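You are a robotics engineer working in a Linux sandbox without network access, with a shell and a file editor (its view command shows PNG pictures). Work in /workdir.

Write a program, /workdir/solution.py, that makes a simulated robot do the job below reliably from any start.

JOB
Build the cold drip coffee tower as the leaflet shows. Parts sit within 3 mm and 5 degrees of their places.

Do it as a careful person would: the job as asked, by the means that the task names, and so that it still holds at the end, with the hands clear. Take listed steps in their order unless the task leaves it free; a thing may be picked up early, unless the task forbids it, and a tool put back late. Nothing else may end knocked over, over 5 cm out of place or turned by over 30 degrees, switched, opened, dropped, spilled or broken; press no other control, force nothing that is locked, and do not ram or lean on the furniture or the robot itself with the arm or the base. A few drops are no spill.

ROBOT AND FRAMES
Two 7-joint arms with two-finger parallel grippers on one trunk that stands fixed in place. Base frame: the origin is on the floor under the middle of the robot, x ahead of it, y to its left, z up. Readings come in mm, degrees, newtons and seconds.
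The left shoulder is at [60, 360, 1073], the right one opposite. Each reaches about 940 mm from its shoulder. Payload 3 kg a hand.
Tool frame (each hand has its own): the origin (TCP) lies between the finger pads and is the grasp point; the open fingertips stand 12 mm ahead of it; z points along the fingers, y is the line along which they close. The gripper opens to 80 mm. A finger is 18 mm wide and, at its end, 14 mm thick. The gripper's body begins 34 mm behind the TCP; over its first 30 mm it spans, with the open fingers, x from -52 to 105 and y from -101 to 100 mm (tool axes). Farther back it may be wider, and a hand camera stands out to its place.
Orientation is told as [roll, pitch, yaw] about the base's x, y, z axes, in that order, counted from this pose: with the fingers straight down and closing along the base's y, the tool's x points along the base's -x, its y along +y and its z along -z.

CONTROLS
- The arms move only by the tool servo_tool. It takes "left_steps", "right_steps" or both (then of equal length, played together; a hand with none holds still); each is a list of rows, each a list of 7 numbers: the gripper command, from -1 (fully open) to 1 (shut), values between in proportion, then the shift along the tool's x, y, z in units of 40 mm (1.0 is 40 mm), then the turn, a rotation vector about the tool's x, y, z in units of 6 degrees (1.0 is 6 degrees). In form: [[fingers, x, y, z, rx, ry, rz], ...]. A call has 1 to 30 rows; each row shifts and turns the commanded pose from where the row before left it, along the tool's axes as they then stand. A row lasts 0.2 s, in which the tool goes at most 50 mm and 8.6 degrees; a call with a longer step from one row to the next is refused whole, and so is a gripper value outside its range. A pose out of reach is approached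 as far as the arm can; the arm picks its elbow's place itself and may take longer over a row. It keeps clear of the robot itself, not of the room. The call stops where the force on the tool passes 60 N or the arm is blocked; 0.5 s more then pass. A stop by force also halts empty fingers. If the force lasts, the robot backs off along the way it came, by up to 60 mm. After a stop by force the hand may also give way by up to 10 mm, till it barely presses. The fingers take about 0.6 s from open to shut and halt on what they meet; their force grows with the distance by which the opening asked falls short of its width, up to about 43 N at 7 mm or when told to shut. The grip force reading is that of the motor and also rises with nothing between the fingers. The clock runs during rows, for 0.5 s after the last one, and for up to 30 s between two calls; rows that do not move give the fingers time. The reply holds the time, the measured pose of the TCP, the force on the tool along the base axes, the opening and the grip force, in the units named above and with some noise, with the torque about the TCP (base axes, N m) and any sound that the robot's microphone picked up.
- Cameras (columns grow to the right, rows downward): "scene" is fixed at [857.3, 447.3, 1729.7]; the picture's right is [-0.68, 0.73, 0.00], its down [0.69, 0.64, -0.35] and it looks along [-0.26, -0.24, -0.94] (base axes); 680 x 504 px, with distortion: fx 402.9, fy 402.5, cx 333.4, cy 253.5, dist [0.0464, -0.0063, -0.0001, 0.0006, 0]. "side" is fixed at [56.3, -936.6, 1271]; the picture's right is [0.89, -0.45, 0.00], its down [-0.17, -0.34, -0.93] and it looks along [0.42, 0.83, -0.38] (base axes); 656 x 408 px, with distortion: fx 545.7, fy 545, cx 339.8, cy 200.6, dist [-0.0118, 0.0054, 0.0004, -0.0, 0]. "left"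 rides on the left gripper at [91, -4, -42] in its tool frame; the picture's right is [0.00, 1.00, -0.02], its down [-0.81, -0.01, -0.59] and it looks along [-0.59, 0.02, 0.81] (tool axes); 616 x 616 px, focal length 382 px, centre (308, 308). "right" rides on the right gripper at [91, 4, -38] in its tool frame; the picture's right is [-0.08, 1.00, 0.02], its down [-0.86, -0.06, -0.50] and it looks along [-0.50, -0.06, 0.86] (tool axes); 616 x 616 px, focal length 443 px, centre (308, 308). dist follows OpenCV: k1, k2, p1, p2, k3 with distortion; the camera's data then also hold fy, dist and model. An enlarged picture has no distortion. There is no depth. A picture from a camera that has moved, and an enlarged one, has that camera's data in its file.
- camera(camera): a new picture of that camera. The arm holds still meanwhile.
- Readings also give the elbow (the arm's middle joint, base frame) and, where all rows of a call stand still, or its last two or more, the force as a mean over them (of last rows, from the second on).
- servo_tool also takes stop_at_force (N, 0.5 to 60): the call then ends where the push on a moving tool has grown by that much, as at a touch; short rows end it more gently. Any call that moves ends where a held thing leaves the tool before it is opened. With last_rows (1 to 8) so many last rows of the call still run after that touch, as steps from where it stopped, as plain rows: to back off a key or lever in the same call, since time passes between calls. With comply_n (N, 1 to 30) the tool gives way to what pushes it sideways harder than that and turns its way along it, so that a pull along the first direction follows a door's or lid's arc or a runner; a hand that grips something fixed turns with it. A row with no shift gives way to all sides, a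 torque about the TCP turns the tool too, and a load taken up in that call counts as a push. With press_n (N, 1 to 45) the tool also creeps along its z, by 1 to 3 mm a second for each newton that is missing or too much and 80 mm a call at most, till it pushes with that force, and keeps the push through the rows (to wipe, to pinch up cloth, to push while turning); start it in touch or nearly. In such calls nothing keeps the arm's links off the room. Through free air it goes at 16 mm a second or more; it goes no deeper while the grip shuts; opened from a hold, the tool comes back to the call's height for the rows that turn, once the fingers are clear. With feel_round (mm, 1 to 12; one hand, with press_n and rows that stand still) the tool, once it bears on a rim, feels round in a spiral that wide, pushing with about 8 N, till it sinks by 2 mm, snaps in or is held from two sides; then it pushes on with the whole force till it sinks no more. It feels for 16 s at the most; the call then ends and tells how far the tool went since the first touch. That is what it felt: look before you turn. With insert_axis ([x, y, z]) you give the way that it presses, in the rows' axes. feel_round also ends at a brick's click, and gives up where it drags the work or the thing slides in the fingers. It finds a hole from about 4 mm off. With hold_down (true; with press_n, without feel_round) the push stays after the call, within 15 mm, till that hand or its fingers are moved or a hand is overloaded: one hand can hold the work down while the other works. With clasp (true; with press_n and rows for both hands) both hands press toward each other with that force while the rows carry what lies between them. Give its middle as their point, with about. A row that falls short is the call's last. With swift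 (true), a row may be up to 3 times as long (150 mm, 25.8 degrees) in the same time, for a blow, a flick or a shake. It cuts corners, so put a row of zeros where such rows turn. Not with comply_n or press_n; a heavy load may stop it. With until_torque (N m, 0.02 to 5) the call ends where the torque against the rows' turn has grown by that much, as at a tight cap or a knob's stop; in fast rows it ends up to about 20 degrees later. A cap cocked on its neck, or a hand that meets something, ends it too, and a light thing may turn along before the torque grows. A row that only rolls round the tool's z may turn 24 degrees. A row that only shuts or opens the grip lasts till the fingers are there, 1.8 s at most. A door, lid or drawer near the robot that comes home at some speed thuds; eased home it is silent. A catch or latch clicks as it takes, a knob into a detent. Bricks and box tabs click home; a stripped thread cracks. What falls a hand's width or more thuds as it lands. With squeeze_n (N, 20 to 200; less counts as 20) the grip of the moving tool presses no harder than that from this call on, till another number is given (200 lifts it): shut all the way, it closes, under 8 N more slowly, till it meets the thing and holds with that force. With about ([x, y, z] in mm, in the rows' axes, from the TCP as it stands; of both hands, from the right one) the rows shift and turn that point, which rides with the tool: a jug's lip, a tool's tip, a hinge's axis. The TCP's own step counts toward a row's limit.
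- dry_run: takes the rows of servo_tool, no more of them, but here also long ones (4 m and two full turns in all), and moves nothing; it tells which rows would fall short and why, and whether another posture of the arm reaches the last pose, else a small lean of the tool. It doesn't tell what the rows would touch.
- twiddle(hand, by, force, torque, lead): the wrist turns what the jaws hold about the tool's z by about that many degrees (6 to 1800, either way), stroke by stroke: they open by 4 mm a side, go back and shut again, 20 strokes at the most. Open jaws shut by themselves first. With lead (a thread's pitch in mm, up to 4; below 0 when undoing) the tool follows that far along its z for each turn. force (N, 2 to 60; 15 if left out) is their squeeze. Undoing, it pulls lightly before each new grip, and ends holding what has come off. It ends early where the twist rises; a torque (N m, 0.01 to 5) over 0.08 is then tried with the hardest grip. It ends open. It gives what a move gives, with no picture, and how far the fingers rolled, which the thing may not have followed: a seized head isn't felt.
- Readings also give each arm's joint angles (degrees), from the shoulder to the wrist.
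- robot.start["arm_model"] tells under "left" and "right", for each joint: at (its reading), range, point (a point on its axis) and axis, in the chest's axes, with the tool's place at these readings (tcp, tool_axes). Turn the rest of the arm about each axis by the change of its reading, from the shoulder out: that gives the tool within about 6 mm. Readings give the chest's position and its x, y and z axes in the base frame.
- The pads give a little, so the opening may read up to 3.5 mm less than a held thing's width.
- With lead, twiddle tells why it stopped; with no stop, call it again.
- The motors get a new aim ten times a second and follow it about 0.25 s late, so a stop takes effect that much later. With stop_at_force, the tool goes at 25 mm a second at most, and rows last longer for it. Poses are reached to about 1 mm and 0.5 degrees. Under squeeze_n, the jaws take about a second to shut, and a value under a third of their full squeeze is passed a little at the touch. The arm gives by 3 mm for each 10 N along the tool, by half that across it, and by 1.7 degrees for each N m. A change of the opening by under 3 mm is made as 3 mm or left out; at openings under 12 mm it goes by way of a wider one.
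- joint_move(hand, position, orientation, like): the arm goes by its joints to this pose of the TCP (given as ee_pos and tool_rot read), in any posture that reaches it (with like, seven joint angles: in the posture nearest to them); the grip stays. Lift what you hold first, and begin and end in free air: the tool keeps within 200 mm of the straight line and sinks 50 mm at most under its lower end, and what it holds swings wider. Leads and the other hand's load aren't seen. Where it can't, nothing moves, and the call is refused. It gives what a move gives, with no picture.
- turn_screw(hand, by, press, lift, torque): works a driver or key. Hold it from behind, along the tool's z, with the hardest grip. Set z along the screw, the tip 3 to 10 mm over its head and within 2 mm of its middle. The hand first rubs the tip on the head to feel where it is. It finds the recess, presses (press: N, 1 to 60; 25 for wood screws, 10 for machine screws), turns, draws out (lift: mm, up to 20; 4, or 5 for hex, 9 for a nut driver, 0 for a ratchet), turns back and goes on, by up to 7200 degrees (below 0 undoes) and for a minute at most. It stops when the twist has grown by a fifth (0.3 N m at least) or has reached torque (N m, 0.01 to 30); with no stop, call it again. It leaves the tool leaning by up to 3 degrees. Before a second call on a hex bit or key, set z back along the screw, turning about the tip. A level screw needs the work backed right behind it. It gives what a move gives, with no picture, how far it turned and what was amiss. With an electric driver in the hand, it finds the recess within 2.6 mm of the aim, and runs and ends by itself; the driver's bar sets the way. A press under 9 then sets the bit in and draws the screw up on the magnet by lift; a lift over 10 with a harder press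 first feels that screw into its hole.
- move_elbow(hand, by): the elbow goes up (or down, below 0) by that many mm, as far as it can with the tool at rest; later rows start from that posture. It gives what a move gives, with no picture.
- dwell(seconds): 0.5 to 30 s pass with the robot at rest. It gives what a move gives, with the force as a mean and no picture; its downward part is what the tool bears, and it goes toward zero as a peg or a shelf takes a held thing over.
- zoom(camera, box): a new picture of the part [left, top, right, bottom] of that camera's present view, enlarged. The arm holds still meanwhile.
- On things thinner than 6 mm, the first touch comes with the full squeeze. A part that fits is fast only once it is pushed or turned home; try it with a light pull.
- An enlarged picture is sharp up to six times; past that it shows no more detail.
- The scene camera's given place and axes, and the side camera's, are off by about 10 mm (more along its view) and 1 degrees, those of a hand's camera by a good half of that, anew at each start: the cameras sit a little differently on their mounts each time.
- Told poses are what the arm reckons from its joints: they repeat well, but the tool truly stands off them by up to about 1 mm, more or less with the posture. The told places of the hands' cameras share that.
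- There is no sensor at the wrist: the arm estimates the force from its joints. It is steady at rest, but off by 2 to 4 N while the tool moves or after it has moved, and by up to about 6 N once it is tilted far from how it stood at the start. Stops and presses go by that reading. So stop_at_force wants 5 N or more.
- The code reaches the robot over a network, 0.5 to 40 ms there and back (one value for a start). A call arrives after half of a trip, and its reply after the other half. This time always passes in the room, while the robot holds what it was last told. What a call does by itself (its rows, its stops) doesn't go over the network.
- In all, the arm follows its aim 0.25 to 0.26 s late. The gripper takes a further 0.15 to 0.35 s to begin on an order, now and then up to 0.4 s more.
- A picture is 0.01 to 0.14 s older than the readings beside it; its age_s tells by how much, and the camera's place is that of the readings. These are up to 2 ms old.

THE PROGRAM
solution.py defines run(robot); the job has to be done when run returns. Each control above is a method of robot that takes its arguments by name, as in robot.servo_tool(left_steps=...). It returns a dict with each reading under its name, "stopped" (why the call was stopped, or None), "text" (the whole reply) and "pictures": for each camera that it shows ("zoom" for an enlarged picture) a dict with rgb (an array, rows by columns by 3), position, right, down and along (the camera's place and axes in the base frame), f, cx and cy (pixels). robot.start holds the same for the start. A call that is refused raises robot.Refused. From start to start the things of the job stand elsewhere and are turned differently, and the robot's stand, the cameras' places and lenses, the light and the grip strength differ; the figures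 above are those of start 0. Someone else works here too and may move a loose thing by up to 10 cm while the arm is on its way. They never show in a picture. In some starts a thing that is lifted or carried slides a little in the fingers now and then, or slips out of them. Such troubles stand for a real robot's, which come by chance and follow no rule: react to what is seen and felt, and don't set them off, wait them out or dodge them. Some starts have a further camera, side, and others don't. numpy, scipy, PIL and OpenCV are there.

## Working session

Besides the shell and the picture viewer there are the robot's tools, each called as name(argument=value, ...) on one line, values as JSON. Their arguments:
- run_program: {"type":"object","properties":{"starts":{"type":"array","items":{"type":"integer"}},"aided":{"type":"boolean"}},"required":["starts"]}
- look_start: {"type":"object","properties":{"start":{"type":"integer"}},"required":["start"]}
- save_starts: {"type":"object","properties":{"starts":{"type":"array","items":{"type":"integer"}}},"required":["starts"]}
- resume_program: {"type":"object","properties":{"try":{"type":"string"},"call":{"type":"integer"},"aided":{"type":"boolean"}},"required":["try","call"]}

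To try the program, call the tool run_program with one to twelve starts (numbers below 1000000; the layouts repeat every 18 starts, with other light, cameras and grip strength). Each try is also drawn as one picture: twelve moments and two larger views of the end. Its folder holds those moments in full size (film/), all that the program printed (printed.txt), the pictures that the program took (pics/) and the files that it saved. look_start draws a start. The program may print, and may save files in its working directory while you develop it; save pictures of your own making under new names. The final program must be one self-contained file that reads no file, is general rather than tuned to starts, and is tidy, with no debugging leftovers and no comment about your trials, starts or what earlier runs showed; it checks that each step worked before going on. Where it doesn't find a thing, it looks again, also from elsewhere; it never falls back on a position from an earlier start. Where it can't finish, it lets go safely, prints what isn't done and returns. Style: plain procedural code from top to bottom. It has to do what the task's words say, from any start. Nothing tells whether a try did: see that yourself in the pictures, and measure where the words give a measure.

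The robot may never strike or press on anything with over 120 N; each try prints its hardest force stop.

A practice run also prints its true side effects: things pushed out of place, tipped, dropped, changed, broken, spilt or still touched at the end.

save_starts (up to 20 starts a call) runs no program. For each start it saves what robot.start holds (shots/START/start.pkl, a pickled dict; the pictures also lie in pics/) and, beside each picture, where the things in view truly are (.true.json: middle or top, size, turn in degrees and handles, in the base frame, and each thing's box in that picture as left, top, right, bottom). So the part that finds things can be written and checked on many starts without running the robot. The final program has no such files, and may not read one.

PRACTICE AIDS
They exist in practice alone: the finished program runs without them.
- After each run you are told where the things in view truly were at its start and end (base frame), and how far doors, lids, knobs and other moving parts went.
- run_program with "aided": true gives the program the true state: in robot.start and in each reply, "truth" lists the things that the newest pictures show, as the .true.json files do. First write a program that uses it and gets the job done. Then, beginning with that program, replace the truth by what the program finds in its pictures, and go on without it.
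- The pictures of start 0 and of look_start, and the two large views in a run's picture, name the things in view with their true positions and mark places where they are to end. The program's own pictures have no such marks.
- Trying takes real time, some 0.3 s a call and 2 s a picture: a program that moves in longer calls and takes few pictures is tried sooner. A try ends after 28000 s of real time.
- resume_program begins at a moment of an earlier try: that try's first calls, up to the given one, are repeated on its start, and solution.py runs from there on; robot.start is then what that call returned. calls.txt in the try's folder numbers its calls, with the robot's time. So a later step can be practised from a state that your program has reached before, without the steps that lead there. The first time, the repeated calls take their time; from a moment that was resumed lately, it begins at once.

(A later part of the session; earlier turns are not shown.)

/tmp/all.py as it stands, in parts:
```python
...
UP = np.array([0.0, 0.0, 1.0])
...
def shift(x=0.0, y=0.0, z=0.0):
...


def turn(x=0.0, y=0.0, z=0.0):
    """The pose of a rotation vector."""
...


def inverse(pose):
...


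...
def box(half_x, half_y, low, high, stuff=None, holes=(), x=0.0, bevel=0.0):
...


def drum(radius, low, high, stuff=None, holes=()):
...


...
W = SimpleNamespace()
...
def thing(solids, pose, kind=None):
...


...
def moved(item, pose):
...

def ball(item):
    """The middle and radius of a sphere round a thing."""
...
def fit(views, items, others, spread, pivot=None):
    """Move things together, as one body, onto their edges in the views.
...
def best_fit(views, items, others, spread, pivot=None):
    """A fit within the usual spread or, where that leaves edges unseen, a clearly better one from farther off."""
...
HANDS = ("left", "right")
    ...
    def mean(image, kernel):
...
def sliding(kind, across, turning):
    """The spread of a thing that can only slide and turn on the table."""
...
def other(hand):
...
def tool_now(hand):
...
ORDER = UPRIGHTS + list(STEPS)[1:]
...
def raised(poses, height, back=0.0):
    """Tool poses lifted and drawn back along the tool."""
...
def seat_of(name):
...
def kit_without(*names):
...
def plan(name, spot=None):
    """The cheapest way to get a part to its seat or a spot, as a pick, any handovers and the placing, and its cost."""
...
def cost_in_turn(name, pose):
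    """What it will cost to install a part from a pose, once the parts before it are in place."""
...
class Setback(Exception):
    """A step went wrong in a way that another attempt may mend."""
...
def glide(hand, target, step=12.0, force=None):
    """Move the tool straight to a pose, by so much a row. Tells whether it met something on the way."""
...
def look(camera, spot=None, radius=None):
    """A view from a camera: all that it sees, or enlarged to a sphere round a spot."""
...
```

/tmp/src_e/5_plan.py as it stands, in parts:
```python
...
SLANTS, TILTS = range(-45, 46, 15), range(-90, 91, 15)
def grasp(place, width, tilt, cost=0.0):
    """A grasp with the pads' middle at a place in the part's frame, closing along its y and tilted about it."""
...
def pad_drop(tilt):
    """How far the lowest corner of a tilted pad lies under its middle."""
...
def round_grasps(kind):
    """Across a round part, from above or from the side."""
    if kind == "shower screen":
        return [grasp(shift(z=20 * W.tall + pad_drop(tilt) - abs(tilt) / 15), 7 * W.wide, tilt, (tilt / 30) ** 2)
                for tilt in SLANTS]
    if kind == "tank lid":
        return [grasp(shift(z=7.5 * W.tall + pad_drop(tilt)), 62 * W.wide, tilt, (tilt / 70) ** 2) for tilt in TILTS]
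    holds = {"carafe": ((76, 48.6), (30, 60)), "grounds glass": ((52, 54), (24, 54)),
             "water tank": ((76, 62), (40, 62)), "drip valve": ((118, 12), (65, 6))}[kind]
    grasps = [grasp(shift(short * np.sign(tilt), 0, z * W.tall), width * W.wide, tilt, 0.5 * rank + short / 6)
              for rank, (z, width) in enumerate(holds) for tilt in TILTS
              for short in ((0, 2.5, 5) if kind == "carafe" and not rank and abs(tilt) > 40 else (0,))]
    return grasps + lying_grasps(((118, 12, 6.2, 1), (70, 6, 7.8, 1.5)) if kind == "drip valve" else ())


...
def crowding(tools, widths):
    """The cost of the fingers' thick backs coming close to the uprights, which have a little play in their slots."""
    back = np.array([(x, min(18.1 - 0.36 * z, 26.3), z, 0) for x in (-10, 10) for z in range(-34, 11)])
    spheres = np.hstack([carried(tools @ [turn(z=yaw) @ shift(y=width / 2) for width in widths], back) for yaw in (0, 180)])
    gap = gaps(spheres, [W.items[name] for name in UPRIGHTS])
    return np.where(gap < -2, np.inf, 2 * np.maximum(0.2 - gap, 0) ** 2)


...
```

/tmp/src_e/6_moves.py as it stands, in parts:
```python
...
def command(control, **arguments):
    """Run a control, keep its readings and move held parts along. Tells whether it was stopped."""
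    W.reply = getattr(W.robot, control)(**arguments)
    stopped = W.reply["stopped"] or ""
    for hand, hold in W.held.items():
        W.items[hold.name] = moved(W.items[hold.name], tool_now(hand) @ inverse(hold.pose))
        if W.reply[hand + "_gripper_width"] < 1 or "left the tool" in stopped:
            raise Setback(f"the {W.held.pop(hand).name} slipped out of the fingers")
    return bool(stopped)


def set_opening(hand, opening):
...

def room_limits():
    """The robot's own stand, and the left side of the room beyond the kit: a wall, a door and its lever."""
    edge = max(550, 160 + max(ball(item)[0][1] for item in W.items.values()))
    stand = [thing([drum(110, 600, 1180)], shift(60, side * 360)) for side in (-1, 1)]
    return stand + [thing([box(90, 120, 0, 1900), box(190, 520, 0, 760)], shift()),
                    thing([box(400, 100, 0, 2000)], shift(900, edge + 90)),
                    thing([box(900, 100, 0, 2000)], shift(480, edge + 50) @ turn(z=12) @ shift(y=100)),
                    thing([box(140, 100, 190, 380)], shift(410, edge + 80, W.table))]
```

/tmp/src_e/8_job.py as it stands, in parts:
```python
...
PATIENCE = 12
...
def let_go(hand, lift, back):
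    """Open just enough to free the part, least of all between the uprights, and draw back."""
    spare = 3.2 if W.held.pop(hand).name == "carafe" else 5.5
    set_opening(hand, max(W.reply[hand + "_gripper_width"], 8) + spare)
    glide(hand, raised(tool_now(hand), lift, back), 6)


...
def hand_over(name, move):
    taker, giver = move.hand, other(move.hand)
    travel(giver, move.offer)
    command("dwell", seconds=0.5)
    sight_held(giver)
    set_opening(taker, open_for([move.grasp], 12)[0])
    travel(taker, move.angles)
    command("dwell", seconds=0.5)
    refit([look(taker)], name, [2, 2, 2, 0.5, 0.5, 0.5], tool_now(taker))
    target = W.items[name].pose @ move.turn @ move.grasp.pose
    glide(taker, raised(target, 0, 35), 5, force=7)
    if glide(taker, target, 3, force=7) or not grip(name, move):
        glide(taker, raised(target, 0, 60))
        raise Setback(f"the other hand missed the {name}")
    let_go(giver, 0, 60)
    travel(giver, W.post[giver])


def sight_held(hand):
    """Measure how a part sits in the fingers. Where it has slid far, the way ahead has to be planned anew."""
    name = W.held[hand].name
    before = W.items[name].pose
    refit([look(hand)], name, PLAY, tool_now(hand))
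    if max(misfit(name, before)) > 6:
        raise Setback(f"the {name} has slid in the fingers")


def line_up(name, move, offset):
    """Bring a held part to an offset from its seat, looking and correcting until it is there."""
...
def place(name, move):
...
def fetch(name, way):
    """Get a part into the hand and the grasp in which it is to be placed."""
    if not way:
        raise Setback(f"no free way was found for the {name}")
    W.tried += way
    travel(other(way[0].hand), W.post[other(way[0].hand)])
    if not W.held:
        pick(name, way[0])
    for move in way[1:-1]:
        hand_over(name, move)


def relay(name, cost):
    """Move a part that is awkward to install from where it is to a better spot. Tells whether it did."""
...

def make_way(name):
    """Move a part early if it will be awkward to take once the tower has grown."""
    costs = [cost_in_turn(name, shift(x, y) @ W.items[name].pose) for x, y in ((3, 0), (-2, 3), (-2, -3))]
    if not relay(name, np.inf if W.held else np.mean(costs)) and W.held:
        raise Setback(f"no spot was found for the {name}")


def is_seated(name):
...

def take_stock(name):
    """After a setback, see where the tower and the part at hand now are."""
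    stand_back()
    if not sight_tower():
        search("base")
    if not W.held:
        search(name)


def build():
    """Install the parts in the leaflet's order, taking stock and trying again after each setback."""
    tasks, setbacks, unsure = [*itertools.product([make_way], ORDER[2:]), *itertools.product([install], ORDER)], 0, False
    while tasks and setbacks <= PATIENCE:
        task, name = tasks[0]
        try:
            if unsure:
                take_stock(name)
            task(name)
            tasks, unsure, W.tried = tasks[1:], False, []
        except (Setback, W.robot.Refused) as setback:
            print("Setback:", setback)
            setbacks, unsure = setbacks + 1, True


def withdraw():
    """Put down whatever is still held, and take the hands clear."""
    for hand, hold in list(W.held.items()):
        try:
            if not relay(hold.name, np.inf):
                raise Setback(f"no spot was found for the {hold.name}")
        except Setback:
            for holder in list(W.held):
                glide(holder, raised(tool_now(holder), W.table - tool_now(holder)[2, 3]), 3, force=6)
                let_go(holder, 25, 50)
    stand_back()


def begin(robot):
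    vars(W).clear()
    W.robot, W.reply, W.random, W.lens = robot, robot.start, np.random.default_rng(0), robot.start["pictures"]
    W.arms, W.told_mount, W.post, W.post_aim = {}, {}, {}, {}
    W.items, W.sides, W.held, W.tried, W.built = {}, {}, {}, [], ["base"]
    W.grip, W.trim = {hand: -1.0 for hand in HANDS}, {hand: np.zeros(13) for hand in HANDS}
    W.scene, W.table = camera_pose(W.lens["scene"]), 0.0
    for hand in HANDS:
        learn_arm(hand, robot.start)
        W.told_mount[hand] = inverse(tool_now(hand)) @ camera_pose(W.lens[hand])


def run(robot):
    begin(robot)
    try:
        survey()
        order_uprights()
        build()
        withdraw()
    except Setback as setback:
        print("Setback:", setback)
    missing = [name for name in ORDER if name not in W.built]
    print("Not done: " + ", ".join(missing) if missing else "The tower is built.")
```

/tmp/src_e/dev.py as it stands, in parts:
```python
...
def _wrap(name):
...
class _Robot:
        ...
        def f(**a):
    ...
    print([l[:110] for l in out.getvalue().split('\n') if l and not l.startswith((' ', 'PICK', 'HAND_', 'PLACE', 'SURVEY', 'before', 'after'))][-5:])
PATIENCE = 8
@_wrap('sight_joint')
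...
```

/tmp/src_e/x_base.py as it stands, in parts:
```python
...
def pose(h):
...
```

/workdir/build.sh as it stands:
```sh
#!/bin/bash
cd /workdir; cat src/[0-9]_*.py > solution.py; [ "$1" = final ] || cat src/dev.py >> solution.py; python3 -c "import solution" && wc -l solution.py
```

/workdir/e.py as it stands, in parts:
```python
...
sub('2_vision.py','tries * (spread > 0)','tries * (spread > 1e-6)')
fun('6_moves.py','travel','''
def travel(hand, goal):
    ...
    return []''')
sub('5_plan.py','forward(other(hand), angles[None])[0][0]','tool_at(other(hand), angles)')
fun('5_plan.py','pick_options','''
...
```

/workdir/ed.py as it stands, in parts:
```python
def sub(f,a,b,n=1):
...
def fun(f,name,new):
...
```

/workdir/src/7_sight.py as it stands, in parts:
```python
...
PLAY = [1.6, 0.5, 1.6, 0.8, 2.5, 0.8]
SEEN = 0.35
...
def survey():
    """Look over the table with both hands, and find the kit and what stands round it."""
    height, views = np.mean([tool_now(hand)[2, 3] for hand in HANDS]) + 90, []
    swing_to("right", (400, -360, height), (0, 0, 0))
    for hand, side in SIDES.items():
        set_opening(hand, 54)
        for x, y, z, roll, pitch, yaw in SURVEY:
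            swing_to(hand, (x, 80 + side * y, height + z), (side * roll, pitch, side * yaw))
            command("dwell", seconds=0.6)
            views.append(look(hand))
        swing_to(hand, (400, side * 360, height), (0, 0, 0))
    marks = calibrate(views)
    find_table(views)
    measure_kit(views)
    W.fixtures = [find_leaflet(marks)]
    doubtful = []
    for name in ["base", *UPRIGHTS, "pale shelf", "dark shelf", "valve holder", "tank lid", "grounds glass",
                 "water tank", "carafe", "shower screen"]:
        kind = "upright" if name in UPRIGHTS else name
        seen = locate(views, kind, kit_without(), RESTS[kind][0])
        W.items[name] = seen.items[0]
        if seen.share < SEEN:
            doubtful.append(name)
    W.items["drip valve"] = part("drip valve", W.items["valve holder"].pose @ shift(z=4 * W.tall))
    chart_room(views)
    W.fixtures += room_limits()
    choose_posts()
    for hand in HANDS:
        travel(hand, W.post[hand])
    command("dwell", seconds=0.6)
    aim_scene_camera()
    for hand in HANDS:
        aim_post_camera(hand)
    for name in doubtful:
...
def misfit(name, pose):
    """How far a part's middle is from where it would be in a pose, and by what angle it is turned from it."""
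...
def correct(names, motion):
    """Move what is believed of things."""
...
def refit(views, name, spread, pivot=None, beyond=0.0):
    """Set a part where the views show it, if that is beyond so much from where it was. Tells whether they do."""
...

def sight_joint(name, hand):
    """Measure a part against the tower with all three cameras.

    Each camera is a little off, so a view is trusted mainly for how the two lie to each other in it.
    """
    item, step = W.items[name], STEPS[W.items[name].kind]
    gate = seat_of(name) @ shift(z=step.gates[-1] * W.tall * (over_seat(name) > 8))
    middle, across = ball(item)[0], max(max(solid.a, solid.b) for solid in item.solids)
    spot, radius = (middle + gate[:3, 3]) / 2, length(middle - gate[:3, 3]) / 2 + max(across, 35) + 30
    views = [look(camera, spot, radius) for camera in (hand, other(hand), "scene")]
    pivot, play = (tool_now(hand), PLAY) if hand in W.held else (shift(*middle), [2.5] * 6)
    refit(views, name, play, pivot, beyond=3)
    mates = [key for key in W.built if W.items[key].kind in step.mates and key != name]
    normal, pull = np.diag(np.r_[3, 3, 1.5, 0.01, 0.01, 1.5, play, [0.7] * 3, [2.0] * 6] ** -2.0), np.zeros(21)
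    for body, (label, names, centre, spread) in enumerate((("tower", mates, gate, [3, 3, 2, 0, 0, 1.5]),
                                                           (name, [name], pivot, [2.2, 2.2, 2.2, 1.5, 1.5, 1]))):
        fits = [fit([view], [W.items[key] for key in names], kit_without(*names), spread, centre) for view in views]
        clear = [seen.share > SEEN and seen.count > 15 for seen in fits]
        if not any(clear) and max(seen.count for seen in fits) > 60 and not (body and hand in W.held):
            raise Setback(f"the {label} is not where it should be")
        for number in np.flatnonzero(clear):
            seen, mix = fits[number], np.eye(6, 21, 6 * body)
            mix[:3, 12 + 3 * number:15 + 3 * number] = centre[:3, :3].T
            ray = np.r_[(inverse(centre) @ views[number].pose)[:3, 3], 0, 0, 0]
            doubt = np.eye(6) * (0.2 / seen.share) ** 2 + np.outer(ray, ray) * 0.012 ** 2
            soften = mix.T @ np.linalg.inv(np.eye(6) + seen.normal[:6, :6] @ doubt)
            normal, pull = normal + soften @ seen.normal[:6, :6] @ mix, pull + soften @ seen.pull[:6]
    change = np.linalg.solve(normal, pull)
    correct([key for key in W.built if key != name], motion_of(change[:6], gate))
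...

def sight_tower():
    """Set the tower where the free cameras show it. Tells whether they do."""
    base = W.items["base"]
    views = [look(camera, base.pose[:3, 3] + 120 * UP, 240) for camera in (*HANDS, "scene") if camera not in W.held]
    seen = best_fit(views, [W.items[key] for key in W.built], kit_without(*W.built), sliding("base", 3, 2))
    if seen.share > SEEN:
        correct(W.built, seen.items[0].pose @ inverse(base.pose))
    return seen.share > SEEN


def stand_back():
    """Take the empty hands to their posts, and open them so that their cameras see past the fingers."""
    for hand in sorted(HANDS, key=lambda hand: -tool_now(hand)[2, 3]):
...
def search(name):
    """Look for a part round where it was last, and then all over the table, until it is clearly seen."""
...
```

View /workdir/shots/1/pics/000_scene.png

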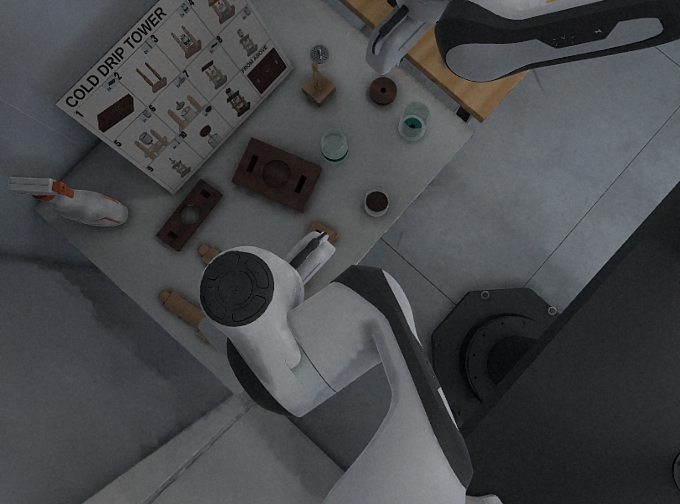

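```bash
cd /workdir && export OMP_NUM_THREADS=1 && python3 - <<'E'
from ed import *
sub('5_plan.py','''        return [grasp(shift(z=20 * W.tall + pad_drop(tilt) - abs(tilt) / 15), 7 * W.wide, tilt, (tilt / 30) ** 2)
                for tilt in SLANTS]''','''        return [grasp(shift(z=20.3 * W.tall + pad_drop(tilt) - abs(tilt) / 30), 7 * W.wide, tilt, (tilt / 30) ** 2)
                for tilt in TILTS]''')
sub('5_plan.py','np.where(gap < -2, np.inf, 2 * np.maximum(0.2 - gap, 0) ** 2)','np.where(gap < -2, np.inf, 12 * np.maximum(-gap, 0) ** 2)')
sub('8_job.py','''    """Open just enough to free the part, least of all between the uprights, and draw back."""
    spare = 3.2 if W.held.pop(hand).name == "carafe" else 5.5
    set_opening(hand, max(W.reply[hand + "_gripper_width"], 8) + spare)''','''    """Open just enough to free the part, least of all between the uprights or in the glass, and draw back."""
    spare = 3.3 if W.held.pop(hand).name in ("carafe", "shower screen") else 5.5
    set_opening(hand, W.reply[hand + "_gripper_width"] + spare)''')
fun('6_moves.py','room_limits','''
def room_limits():
    """The robot's own stand, and the left side of the room beyond the kit: a wall, a door and its lever."""
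    wall = shift(400, max(530, 150 + max(ball(item)[0][1] for item in W.items.values())))
    stand = [thing([drum(110, 600, 1180)], shift(60, side * 360)) for side in (-1, 1)]
    return stand + [thing([box(90, 120, 0, 1900), box(190, 520, 0, 760)], shift()),
                    *(thing([box(900, 100, 0, 2000)], wall @ turn(z=skew) @ shift(y=100)) for skew in (0, 6)),
                    thing([box(130, 60, 190, 380)], wall @ shift(z=W.table))]
''')
sub('6_moves.py','    return bool(stopped)\n','    return bool(stopped) or "leant on" in W.reply["text"]\n')
sub('7_sight.py','(400, -360, height)','(400, -330, height)')
sub('7_sight.py','(400, side * 360, height)','(400, side * 330, height)')
E
grep -h "grip shower" runs/024_start*/dev.txt runs/018_start*/dev.txt | awk '{print $4,$5,$6,$7}' | tr '\n' ';'; echo; (python3 t8.py 1 9 10 > /tmp/a.txt & python3 t8.py 11 12 0 14 > /tmp/b.txt; wait; cat /tmp/a.txt /tmp/b.txt)
```

```text
6.3 6.1 36.2 True;6.3 5.8 36.1 True;6.3 16.0 0.1 False;6.3 16.0 0.0 False;6.3 16.0 0.1 False;6.3 16.0 0.0 False;6.3 16.0 0.1 False;6.3 16.0 0.1 False;6.3 5.4 36.2 True;6.3 6.0 54.9 True;6.2 5.4 65.0 True;7.6 7.7 36.2 True;7.6 7.7 36.1 True;7.0 6.5 52.6 True;7.8 7.7 49.7 True;7.4 7.8 20.6 True;6.1 5.7 28.1 True;6.1 16.1 0.0 False;7.7 7.0 62.2 True;7.7 7.7 61.8 True;7.7 7.4 54.2 True;6.0 5.3 41.9 True;6.4 6.0 42.8 True;6.3 6.0 33.2 True;7.6 7.7 35.8 True;6.6 6.0 63.4 True;6.9 7.0 31.7 True;6.9 7.0 30.8 True;7.0 6.4 67.4 True;7.7 7.5 62.4 True;7.1 7.0 26.2 True;7.3 6.7 50.9 True;7.4 6.5 39.9 True;
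1 0.897 9.0 ['l[7,0,71 t45 ^ w43]1.8', 'l[7,0,71 t45 ^ w43]7.2']
     ['l[8,0,68 t90 ^ w43]4.6', 'l[7,0,70 t60 ^ w43]7.0', 'l[-7,0,70 t60 v w43]7.0', 'l[5,0,68 t90 ^ w43]7.0', 'l[-7,0,71 t45 v w43]7.2']
     []
9 relay 18.2 ['r[1,0,74 t30 ^ w41]0.9', 'r[1,0,74 t30 ^ w41]0.2']
9 0.852 10.8 ['r[8,0,72 t90 ^ w41]1.6', 'r[8,0,72 t90 ^ w41]9.1']
     ['l[8,0,72 t90 ^ w41]9.0']
     ['r[8,0,72 t90 ^ w41]9.1']
10 0.897 9.9 ['l[-7,0,76 t45 v w43]1.9', 'l[-7,0,76 t45 v w43]8.0']
     ['l[-7,0,76 t45 v w43]8.0', 'l[7,0,76 t45 ^ w43]8.1']
     ['r[-7,0,76 t60 v w43]21.2', 'r[7,0,76 t60 ^ w43]21.4', 'r[-5,0,76 t60 v w43]21.9', 'r[5,0,76 t60 ^ w43]22.1']
11 relay 16.2 ['l[-1,0,71 t30 v w43]0.9', 'l[-1,0,71 t30 v w43]0.3']
11 0.897 6.3 ['l[8,0,69 t90 ^ w43]1.7', 'l[8,0,69 t90 ^ w43]4.6']
     ['l[8,0,69 t90 ^ w43]4.6', 'l[5,0,69 t90 ^ w43]7.0', 'l[-7,0,71 t45 v w43]7.1', 'l[-7,0,70 t60 v w43]7.1', 'l[7,0,70 t60 ^ w43]7.1']
     []
12 relay 15.0 ['r[-1,0,68 t30 v w42]1.0', 'r[-1,0,68 t30 v w42]0.6']
12 0.879 7.0 ['l[7,0,67 t60 ^ w42]0.9', 'l[7,0,67 t60 ^ w42]6.1']
     ['l[8,0,66 t90 ^ w42]5.9', 'l[7,0,67 t60 ^ w42]6.1', 'l[5,0,67 t60 ^ w42]6.3', 'l[7,0,68 t45 ^ w42]12.1', 'l[5,0,66 t90 ^ w42]14.9']
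     ['r[8,0,66 t90 ^ w42]6.0', 'r[7,0,67 t60 ^ w42]6.2', 'r[5,0,67 t60 ^ w42]6.4', 'r[7,0,68 t45 ^ w42]12.2', 'r[-7,0,68 t45 v w42]12.4']
0 0.918 6.4 ['l[7,0,72 t60 ^ w44]1.1', 'l[7,0,72 t60 ^ w44]5.3']
     ['l[8,0,70 t90 ^ w44]5.1', 'l[7,0,72 t60 ^ w44]5.3', 'l[7,0,72 t45 ^ w44]5.5', 'l[5,0,70 t90 ^ w44]5.6', 'l[5,0,72 t60 ^ w44]5.9']
     ['r[8,0,70 t90 ^ w44]4.7', 'r[7,0,72 t60 ^ w44]5.0', 'r[5,0,70 t90 ^ w44]5.2', 'r[7,0,72 t45 ^ w44]5.4', 'r[5,0,72 t60 ^ w44]5.7']
14 0.940 5.6 ['l[7,0,68 t60 ^ w45]1.8', 'l[7,0,68 t60 ^ w45]3.8']
     ['l[7,0,68 t60 ^ w45]3.8', 'l[7,0,69 t45 ^ w45]4.1', 'l[5,0,68 t60 ^ w45]4.4', 'l[5,0,67 t75 ^ w45]4.5', 'l[2,0,67 t75 ^ w45]4.7']
     ['r[7,0,69 t45 ^ w45]4.6', 'r[7,0,68 t60 ^ w45]4.7', 'r[-7,0,69 t45 v w45]4.9', 'r[5,0,68 t60 ^ w45]5.3', 'r[2,0,69 t45 ^ w45]5.6']
```

```bash
cd /workdir && export OMP_NUM_THREADS=1 && python3 - <<'E'
from ed import *
sub('7_sight.py','''    views = [look(camera, spot, radius) for camera in (hand, other(hand), "scene")]
    pivot, play''','''    views = [look(camera, spot, radius) for camera in (hand, other(hand), "scene")]
    pivot, play''')
sub('7_sight.py','''    for body, (label, names, centre, spread) in enumerate(''','''    pull[2] = 0.5 * normal[2, 2] * (W.table - W.items["base"].pose[2, 3])
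    for body, (label, names, centre, spread) in enumerate(''')
sub('7_sight.py','''        clear = [seen.share > SEEN and seen.count > 15 for seen in fits]
        if not any(clear) and max(seen.count for seen in fits) > 60 and not (body and hand in W.held):
            raise Setback(f"the {label} is not where it should be")
        for number in np.flatnonzero(clear):''','''        if is_missed(fits) and not (body and hand in W.held):
            raise Setback(f"the {label} is not where it should be")
        for number in np.flatnonzero([seen.share > SEEN and seen.count > 15 for seen in fits]):''')
sub('7_sight.py','''def sight_joint(name, hand):''','''def is_missed(fits):
    """Whether views that should show a thing plainly do not."""
    counts = [seen.count for seen in fits]
    return sum(counts) > 80 and np.average([seen.share for seen in fits], weights=counts) < SEEN


def sight_joint(name, hand):''')
fun('7_sight.py','sight_tower','''
def sight_tower():
    """Set the tower where the free cameras show it, and list the parts of it that they miss in their places."""
    stand_back()
    base = W.items["base"]
    views = [look(camera, base.pose[:3, 3] + 150 * UP, 240) for camera in (*HANDS, "scene") if camera not in W.held]
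    seen = best_fit(views, [W.items[name] for name in W.built], kit_without(*W.built), sliding("base", 3, 2))
    if seen.share > SEEN:
        correct(W.built, seen.items[0].pose @ inverse(base.pose))
    return [name for name in W.built
            if is_missed([fit([view], [W.items[name]], kit_without(name), [1.2] * 6) for view in views])]
''')
fun('8_job.py','sight_held','''
def sight_held(hand):
    """Measure how a part sits in the fingers. Where it has slid far, the way ahead has to be planned anew."""
    name = W.held[hand].name
    before = W.items[name]
    views = [look(camera, ball(before)[0], ball(before)[1] + 40) for camera in (hand, other(hand), "scene")]
    refit(views, name, PLAY, tool_now(hand))
    if max(misfit(name, before.pose)) > 6:
        raise Setback(f"the {name} has slid in the fingers")
''')
fun('8_job.py','install','''
def put_aside():
    """Put whatever is held down on a free spot."""
    for name in {hold.name for hold in W.held.values()}:
        if not relay(name, np.inf):
            raise Setback(f"no spot was found for the {name}")


def install(name):
    if any(hold.name != name for hold in W.held.values()):
        put_aside()
    if W.held or not is_seated(name):
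        way, cost = plan(name)
        if relay(name, cost):
            way, cost = plan(name)
        fetch(name, way)
        place(name, way[-1])
    W.items[name] = moved(W.items[name], seat_of(name))
    W.built.append(name)
    W.tried = []
''')
fun('8_job.py','make_way','''
def make_way(name):
    """Move a part early if it will be awkward to take once the tower has grown."""
    put_aside()
    relay(name, np.mean([cost_in_turn(name, shift(x, y) @ W.items[name].pose) for x, y in ((3, 0), (-2, 3), (-2, -3))]))
''')
fun('8_job.py','take_stock','''
def take_stock():
    """See where the tower is and that its parts are in place, and find again a part that got away."""
    missed = sight_tower()
    if "base" in missed:
        search("base")
        missed = sight_tower()
    if not W.held and W.at_hand not in W.built:
        missed.append(W.at_hand)
    for name in sorted(set(missed) - {"base"}, key=ORDER.index):
        search(name)
        if name in W.built and not is_seated(name):
            W.built.remove(name)
''')
fun('8_job.py','build','''
def build():
    """Install the parts in the leaflet's order, taking stock after each setback and at the end."""
    waiting = ORDER[2:]
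    for attempt in range(PATIENCE):
        try:
            if attempt:
                take_stock()
            if not still_to_do():
                return
            while waiting:
                make_way(waiting[0])
                del waiting[0]
            for name in still_to_do():
                install(name)
        except (Setback, W.robot.Refused) as setback:
            print("Setback:", setback)
''')
sub('8_job.py','''def build():''','''def still_to_do():
    return [name for name in ORDER if name not in W.built]


def build():''')
fun('8_job.py','withdraw','''
def withdraw():
    """Put down whatever is still held, and take the hands clear."""
    try:
        put_aside()
    except Setback:
        for hand in list(W.held):
            glide(hand, raised(tool_now(hand), W.table - tool_now(hand)[2, 3]), 3, force=6)
            let_go(hand, 25, 50)
    stand_back()
''')
sub('8_job.py','''    if not way:
        raise Setback(f"no free way was found for the {name}")
    W.tried += way''','''    W.at_hand = name
    if not way:
        raise Setback(f"no free way was found for the {name}")
    W.tried += way''')
sub('8_job.py','''    W.items, W.sides, W.held, W.tried, W.built = {}, {}, {}, [], ["base"]''','''    W.items, W.sides, W.held, W.tried, W.built, W.at_hand = {}, {}, {}, [], ["base"], "base"''')
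sub('8_job.py','''    except Setback as setback:
        print("Setback:", setback)
    missing = [name for name in ORDER if name not in W.built]
    print("Not done: " + ", ".join(missing) if missing else "The tower is built.")''','''    except (Setback, robot.Refused) as setback:
        print("Setback:", setback)
    print("Not done: " + ", ".join(still_to_do()) if still_to_do() else "The tower is built.")''')
sub('dev.py','PATIENCE = 8','PATIENCE = 11')
open('src/dev.py','a').write('''@_wrap('is_missed')
def _(g, fits):
    r = g(fits); n = sum(f.count for f in fits)
    if _sys._getframe(2).f_code.co_name != 'sight_joint': print('   check', fits[0].items[0].kind, '%.2f' % (sum(f.share * f.count for f in fits) / max(n, 1)), n, 'MISSED' * bool(r))
    return r
@_wrap('set_opening')
def _(g, hand, opening):
    g(hand, opening); print('   opening', hand[0], '%.1f' % opening, W.reply[hand + '_gripper_width'])
''')
E
./build.sh; (python3 t3.py 0 1 2 3 4 5 6 7 8 > /tmp/a.txt & python3 t3.py 9 10 11 12 13 14 15 16 17 > /tmp/b.txt; wait; cat /tmp/a.txt /tmp/b.txt)
```

```text
2063 solution.py
0 fi 3; se 2; ca 6; pa 9>; gr 2; sh 6; da 1; wa 1; dr 2; ta 2 t 12
1 RELAY shower screen inf 14 r[2,0,31 t45 ^ w6]21.4 r[2,0,31 t45 ^ w6]2.3[ 118. -246.][-144.  -33.]; fi 3; se 4; ca 9; pa 5; gr 2; sh 5; da 4; wa 1; dr 2; ta 3 t 19
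2 fi 2; se 3; ca 3; pa 7>; gr 3; sh 4; da 3; wa 4; dr 2; ta 2 t 10
3 fi 5>; se 2; ca 4; pa 7>; gr 5; sh 5; da 6; wa 1; dr 1; ta 3 t 11
4 RELAY shower screen 17 14 ; RELAY water tank inf 11 l[-1,0,86 t30 v w68]0.9 l[-1,0,86 t30 v w68]0.2[113.  34.][ 16. 157.]; fi 5>; se 7>; ca 2; pa 10>; gr 4; sh 17 r[-1,0,36 t30 v w7]12.3 r[-1,0,36 t30 v w7]4.6; da 3; wa 0; dr 2; ta 3 t 24
5 fi 4; se 3; ca 6; pa 7>; gr 5; sh 5; da 4; wa 1; dr 2; ta 3 t 11
6 fi 5>; se 6>; ca 4; pa 7>; gr 3; sh 5; da 3; wa 1; dr 1; ta 2 t 19
7 RELAY shower screen 17 14 ; fi 4; se 2; ca 3; pa 7>; gr 2; sh 17 r[-1,0,35 t30 v w7]12.7 r[-1,0,35 t30 v w7]4.0; da 2; wa 1; dr 9; ta 2 t 18
8 RELAY drip valve inf 14 l[6,0,117 t90 ^ w12]1.8 l[6,0,117 t90 ^ w12]0.9[123. -58.][ -40. -193.]; fi 2; se 3; ca 5; pa 7>; gr 2; sh 4; da 2; wa 1; dr 3; ta 6 t 28
9 RELAY carafe 18 14 r[1,0,74 t30 ^ w41]0.9 r[1,0,74 t30 ^ w41]0.2[  98. -316.][ -59. -153.]; fi 2; se 4; ca 11; pa 8>; gr 3; sh 4; da 7; wa 1; dr 1; ta 3 t 33
10 RELAY grounds glass 24 10 r[0,0,53 t15 v w48]2.9 r[0,0,53 t15 v w48]0.7[  24. -293.][-178. -269.]; fi 10>>; se 6>; ca 10; pa 10>; gr 4; sh 5; da 2; wa 1; dr 2; ta 2 t 35
11 RELAY carafe 16 11 l[-1,0,71 t30 v w43]0.9 l[-1,0,71 t30 v w43]0.3[  76. -118.][-80.  69.]; fi 4; se 2; ca 6; pa 7>; gr 2; sh 5; da 4; wa 1; dr 1; ta 6 t 20
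12 RELAY carafe 15 14 r[-1,0,68 t30 v w42]1.0 r[-1,0,68 t30 v w42]0.6[  87. -136.][-117.   59.]; fi 6>; se 3; ca 7; pa 10; gr 3; sh 8; da 4; wa 1; dr 2; ta 3 t 34
13 fi 2; se 6>; ca 4; pa 7>; gr 11>; sh 9; da 6; wa 1; dr 1; ta 3 t 13
14 fi 2; se 8; ca 6; pa 8; gr 3; sh 8; da 1; wa 0; dr 2; ta 3 t 12
15 RELAY pale shelf 13 2 ; fi 2; se 3; ca 3; pa 13>>; gr 2; sh 4; da 1; wa 1; dr 1; ta 2 t 14
16 RELAY shower screen inf 14 r[2,0,34 t60 ^ w6]15.0 r[2,0,34 t60 ^ w6]3.9[ 119. -353.][ -60. -154.]; fi 4; se 3; ca 4; pa 11>>; gr 3; sh 4; da 1; wa 0; dr 1; ta 3 t 20
17 RELAY shower screen 12 14 ; fi 3; se 5; ca 6; pa 8>; gr 6; sh 12; da 8; wa 2; dr 1; ta 3 t 18
```

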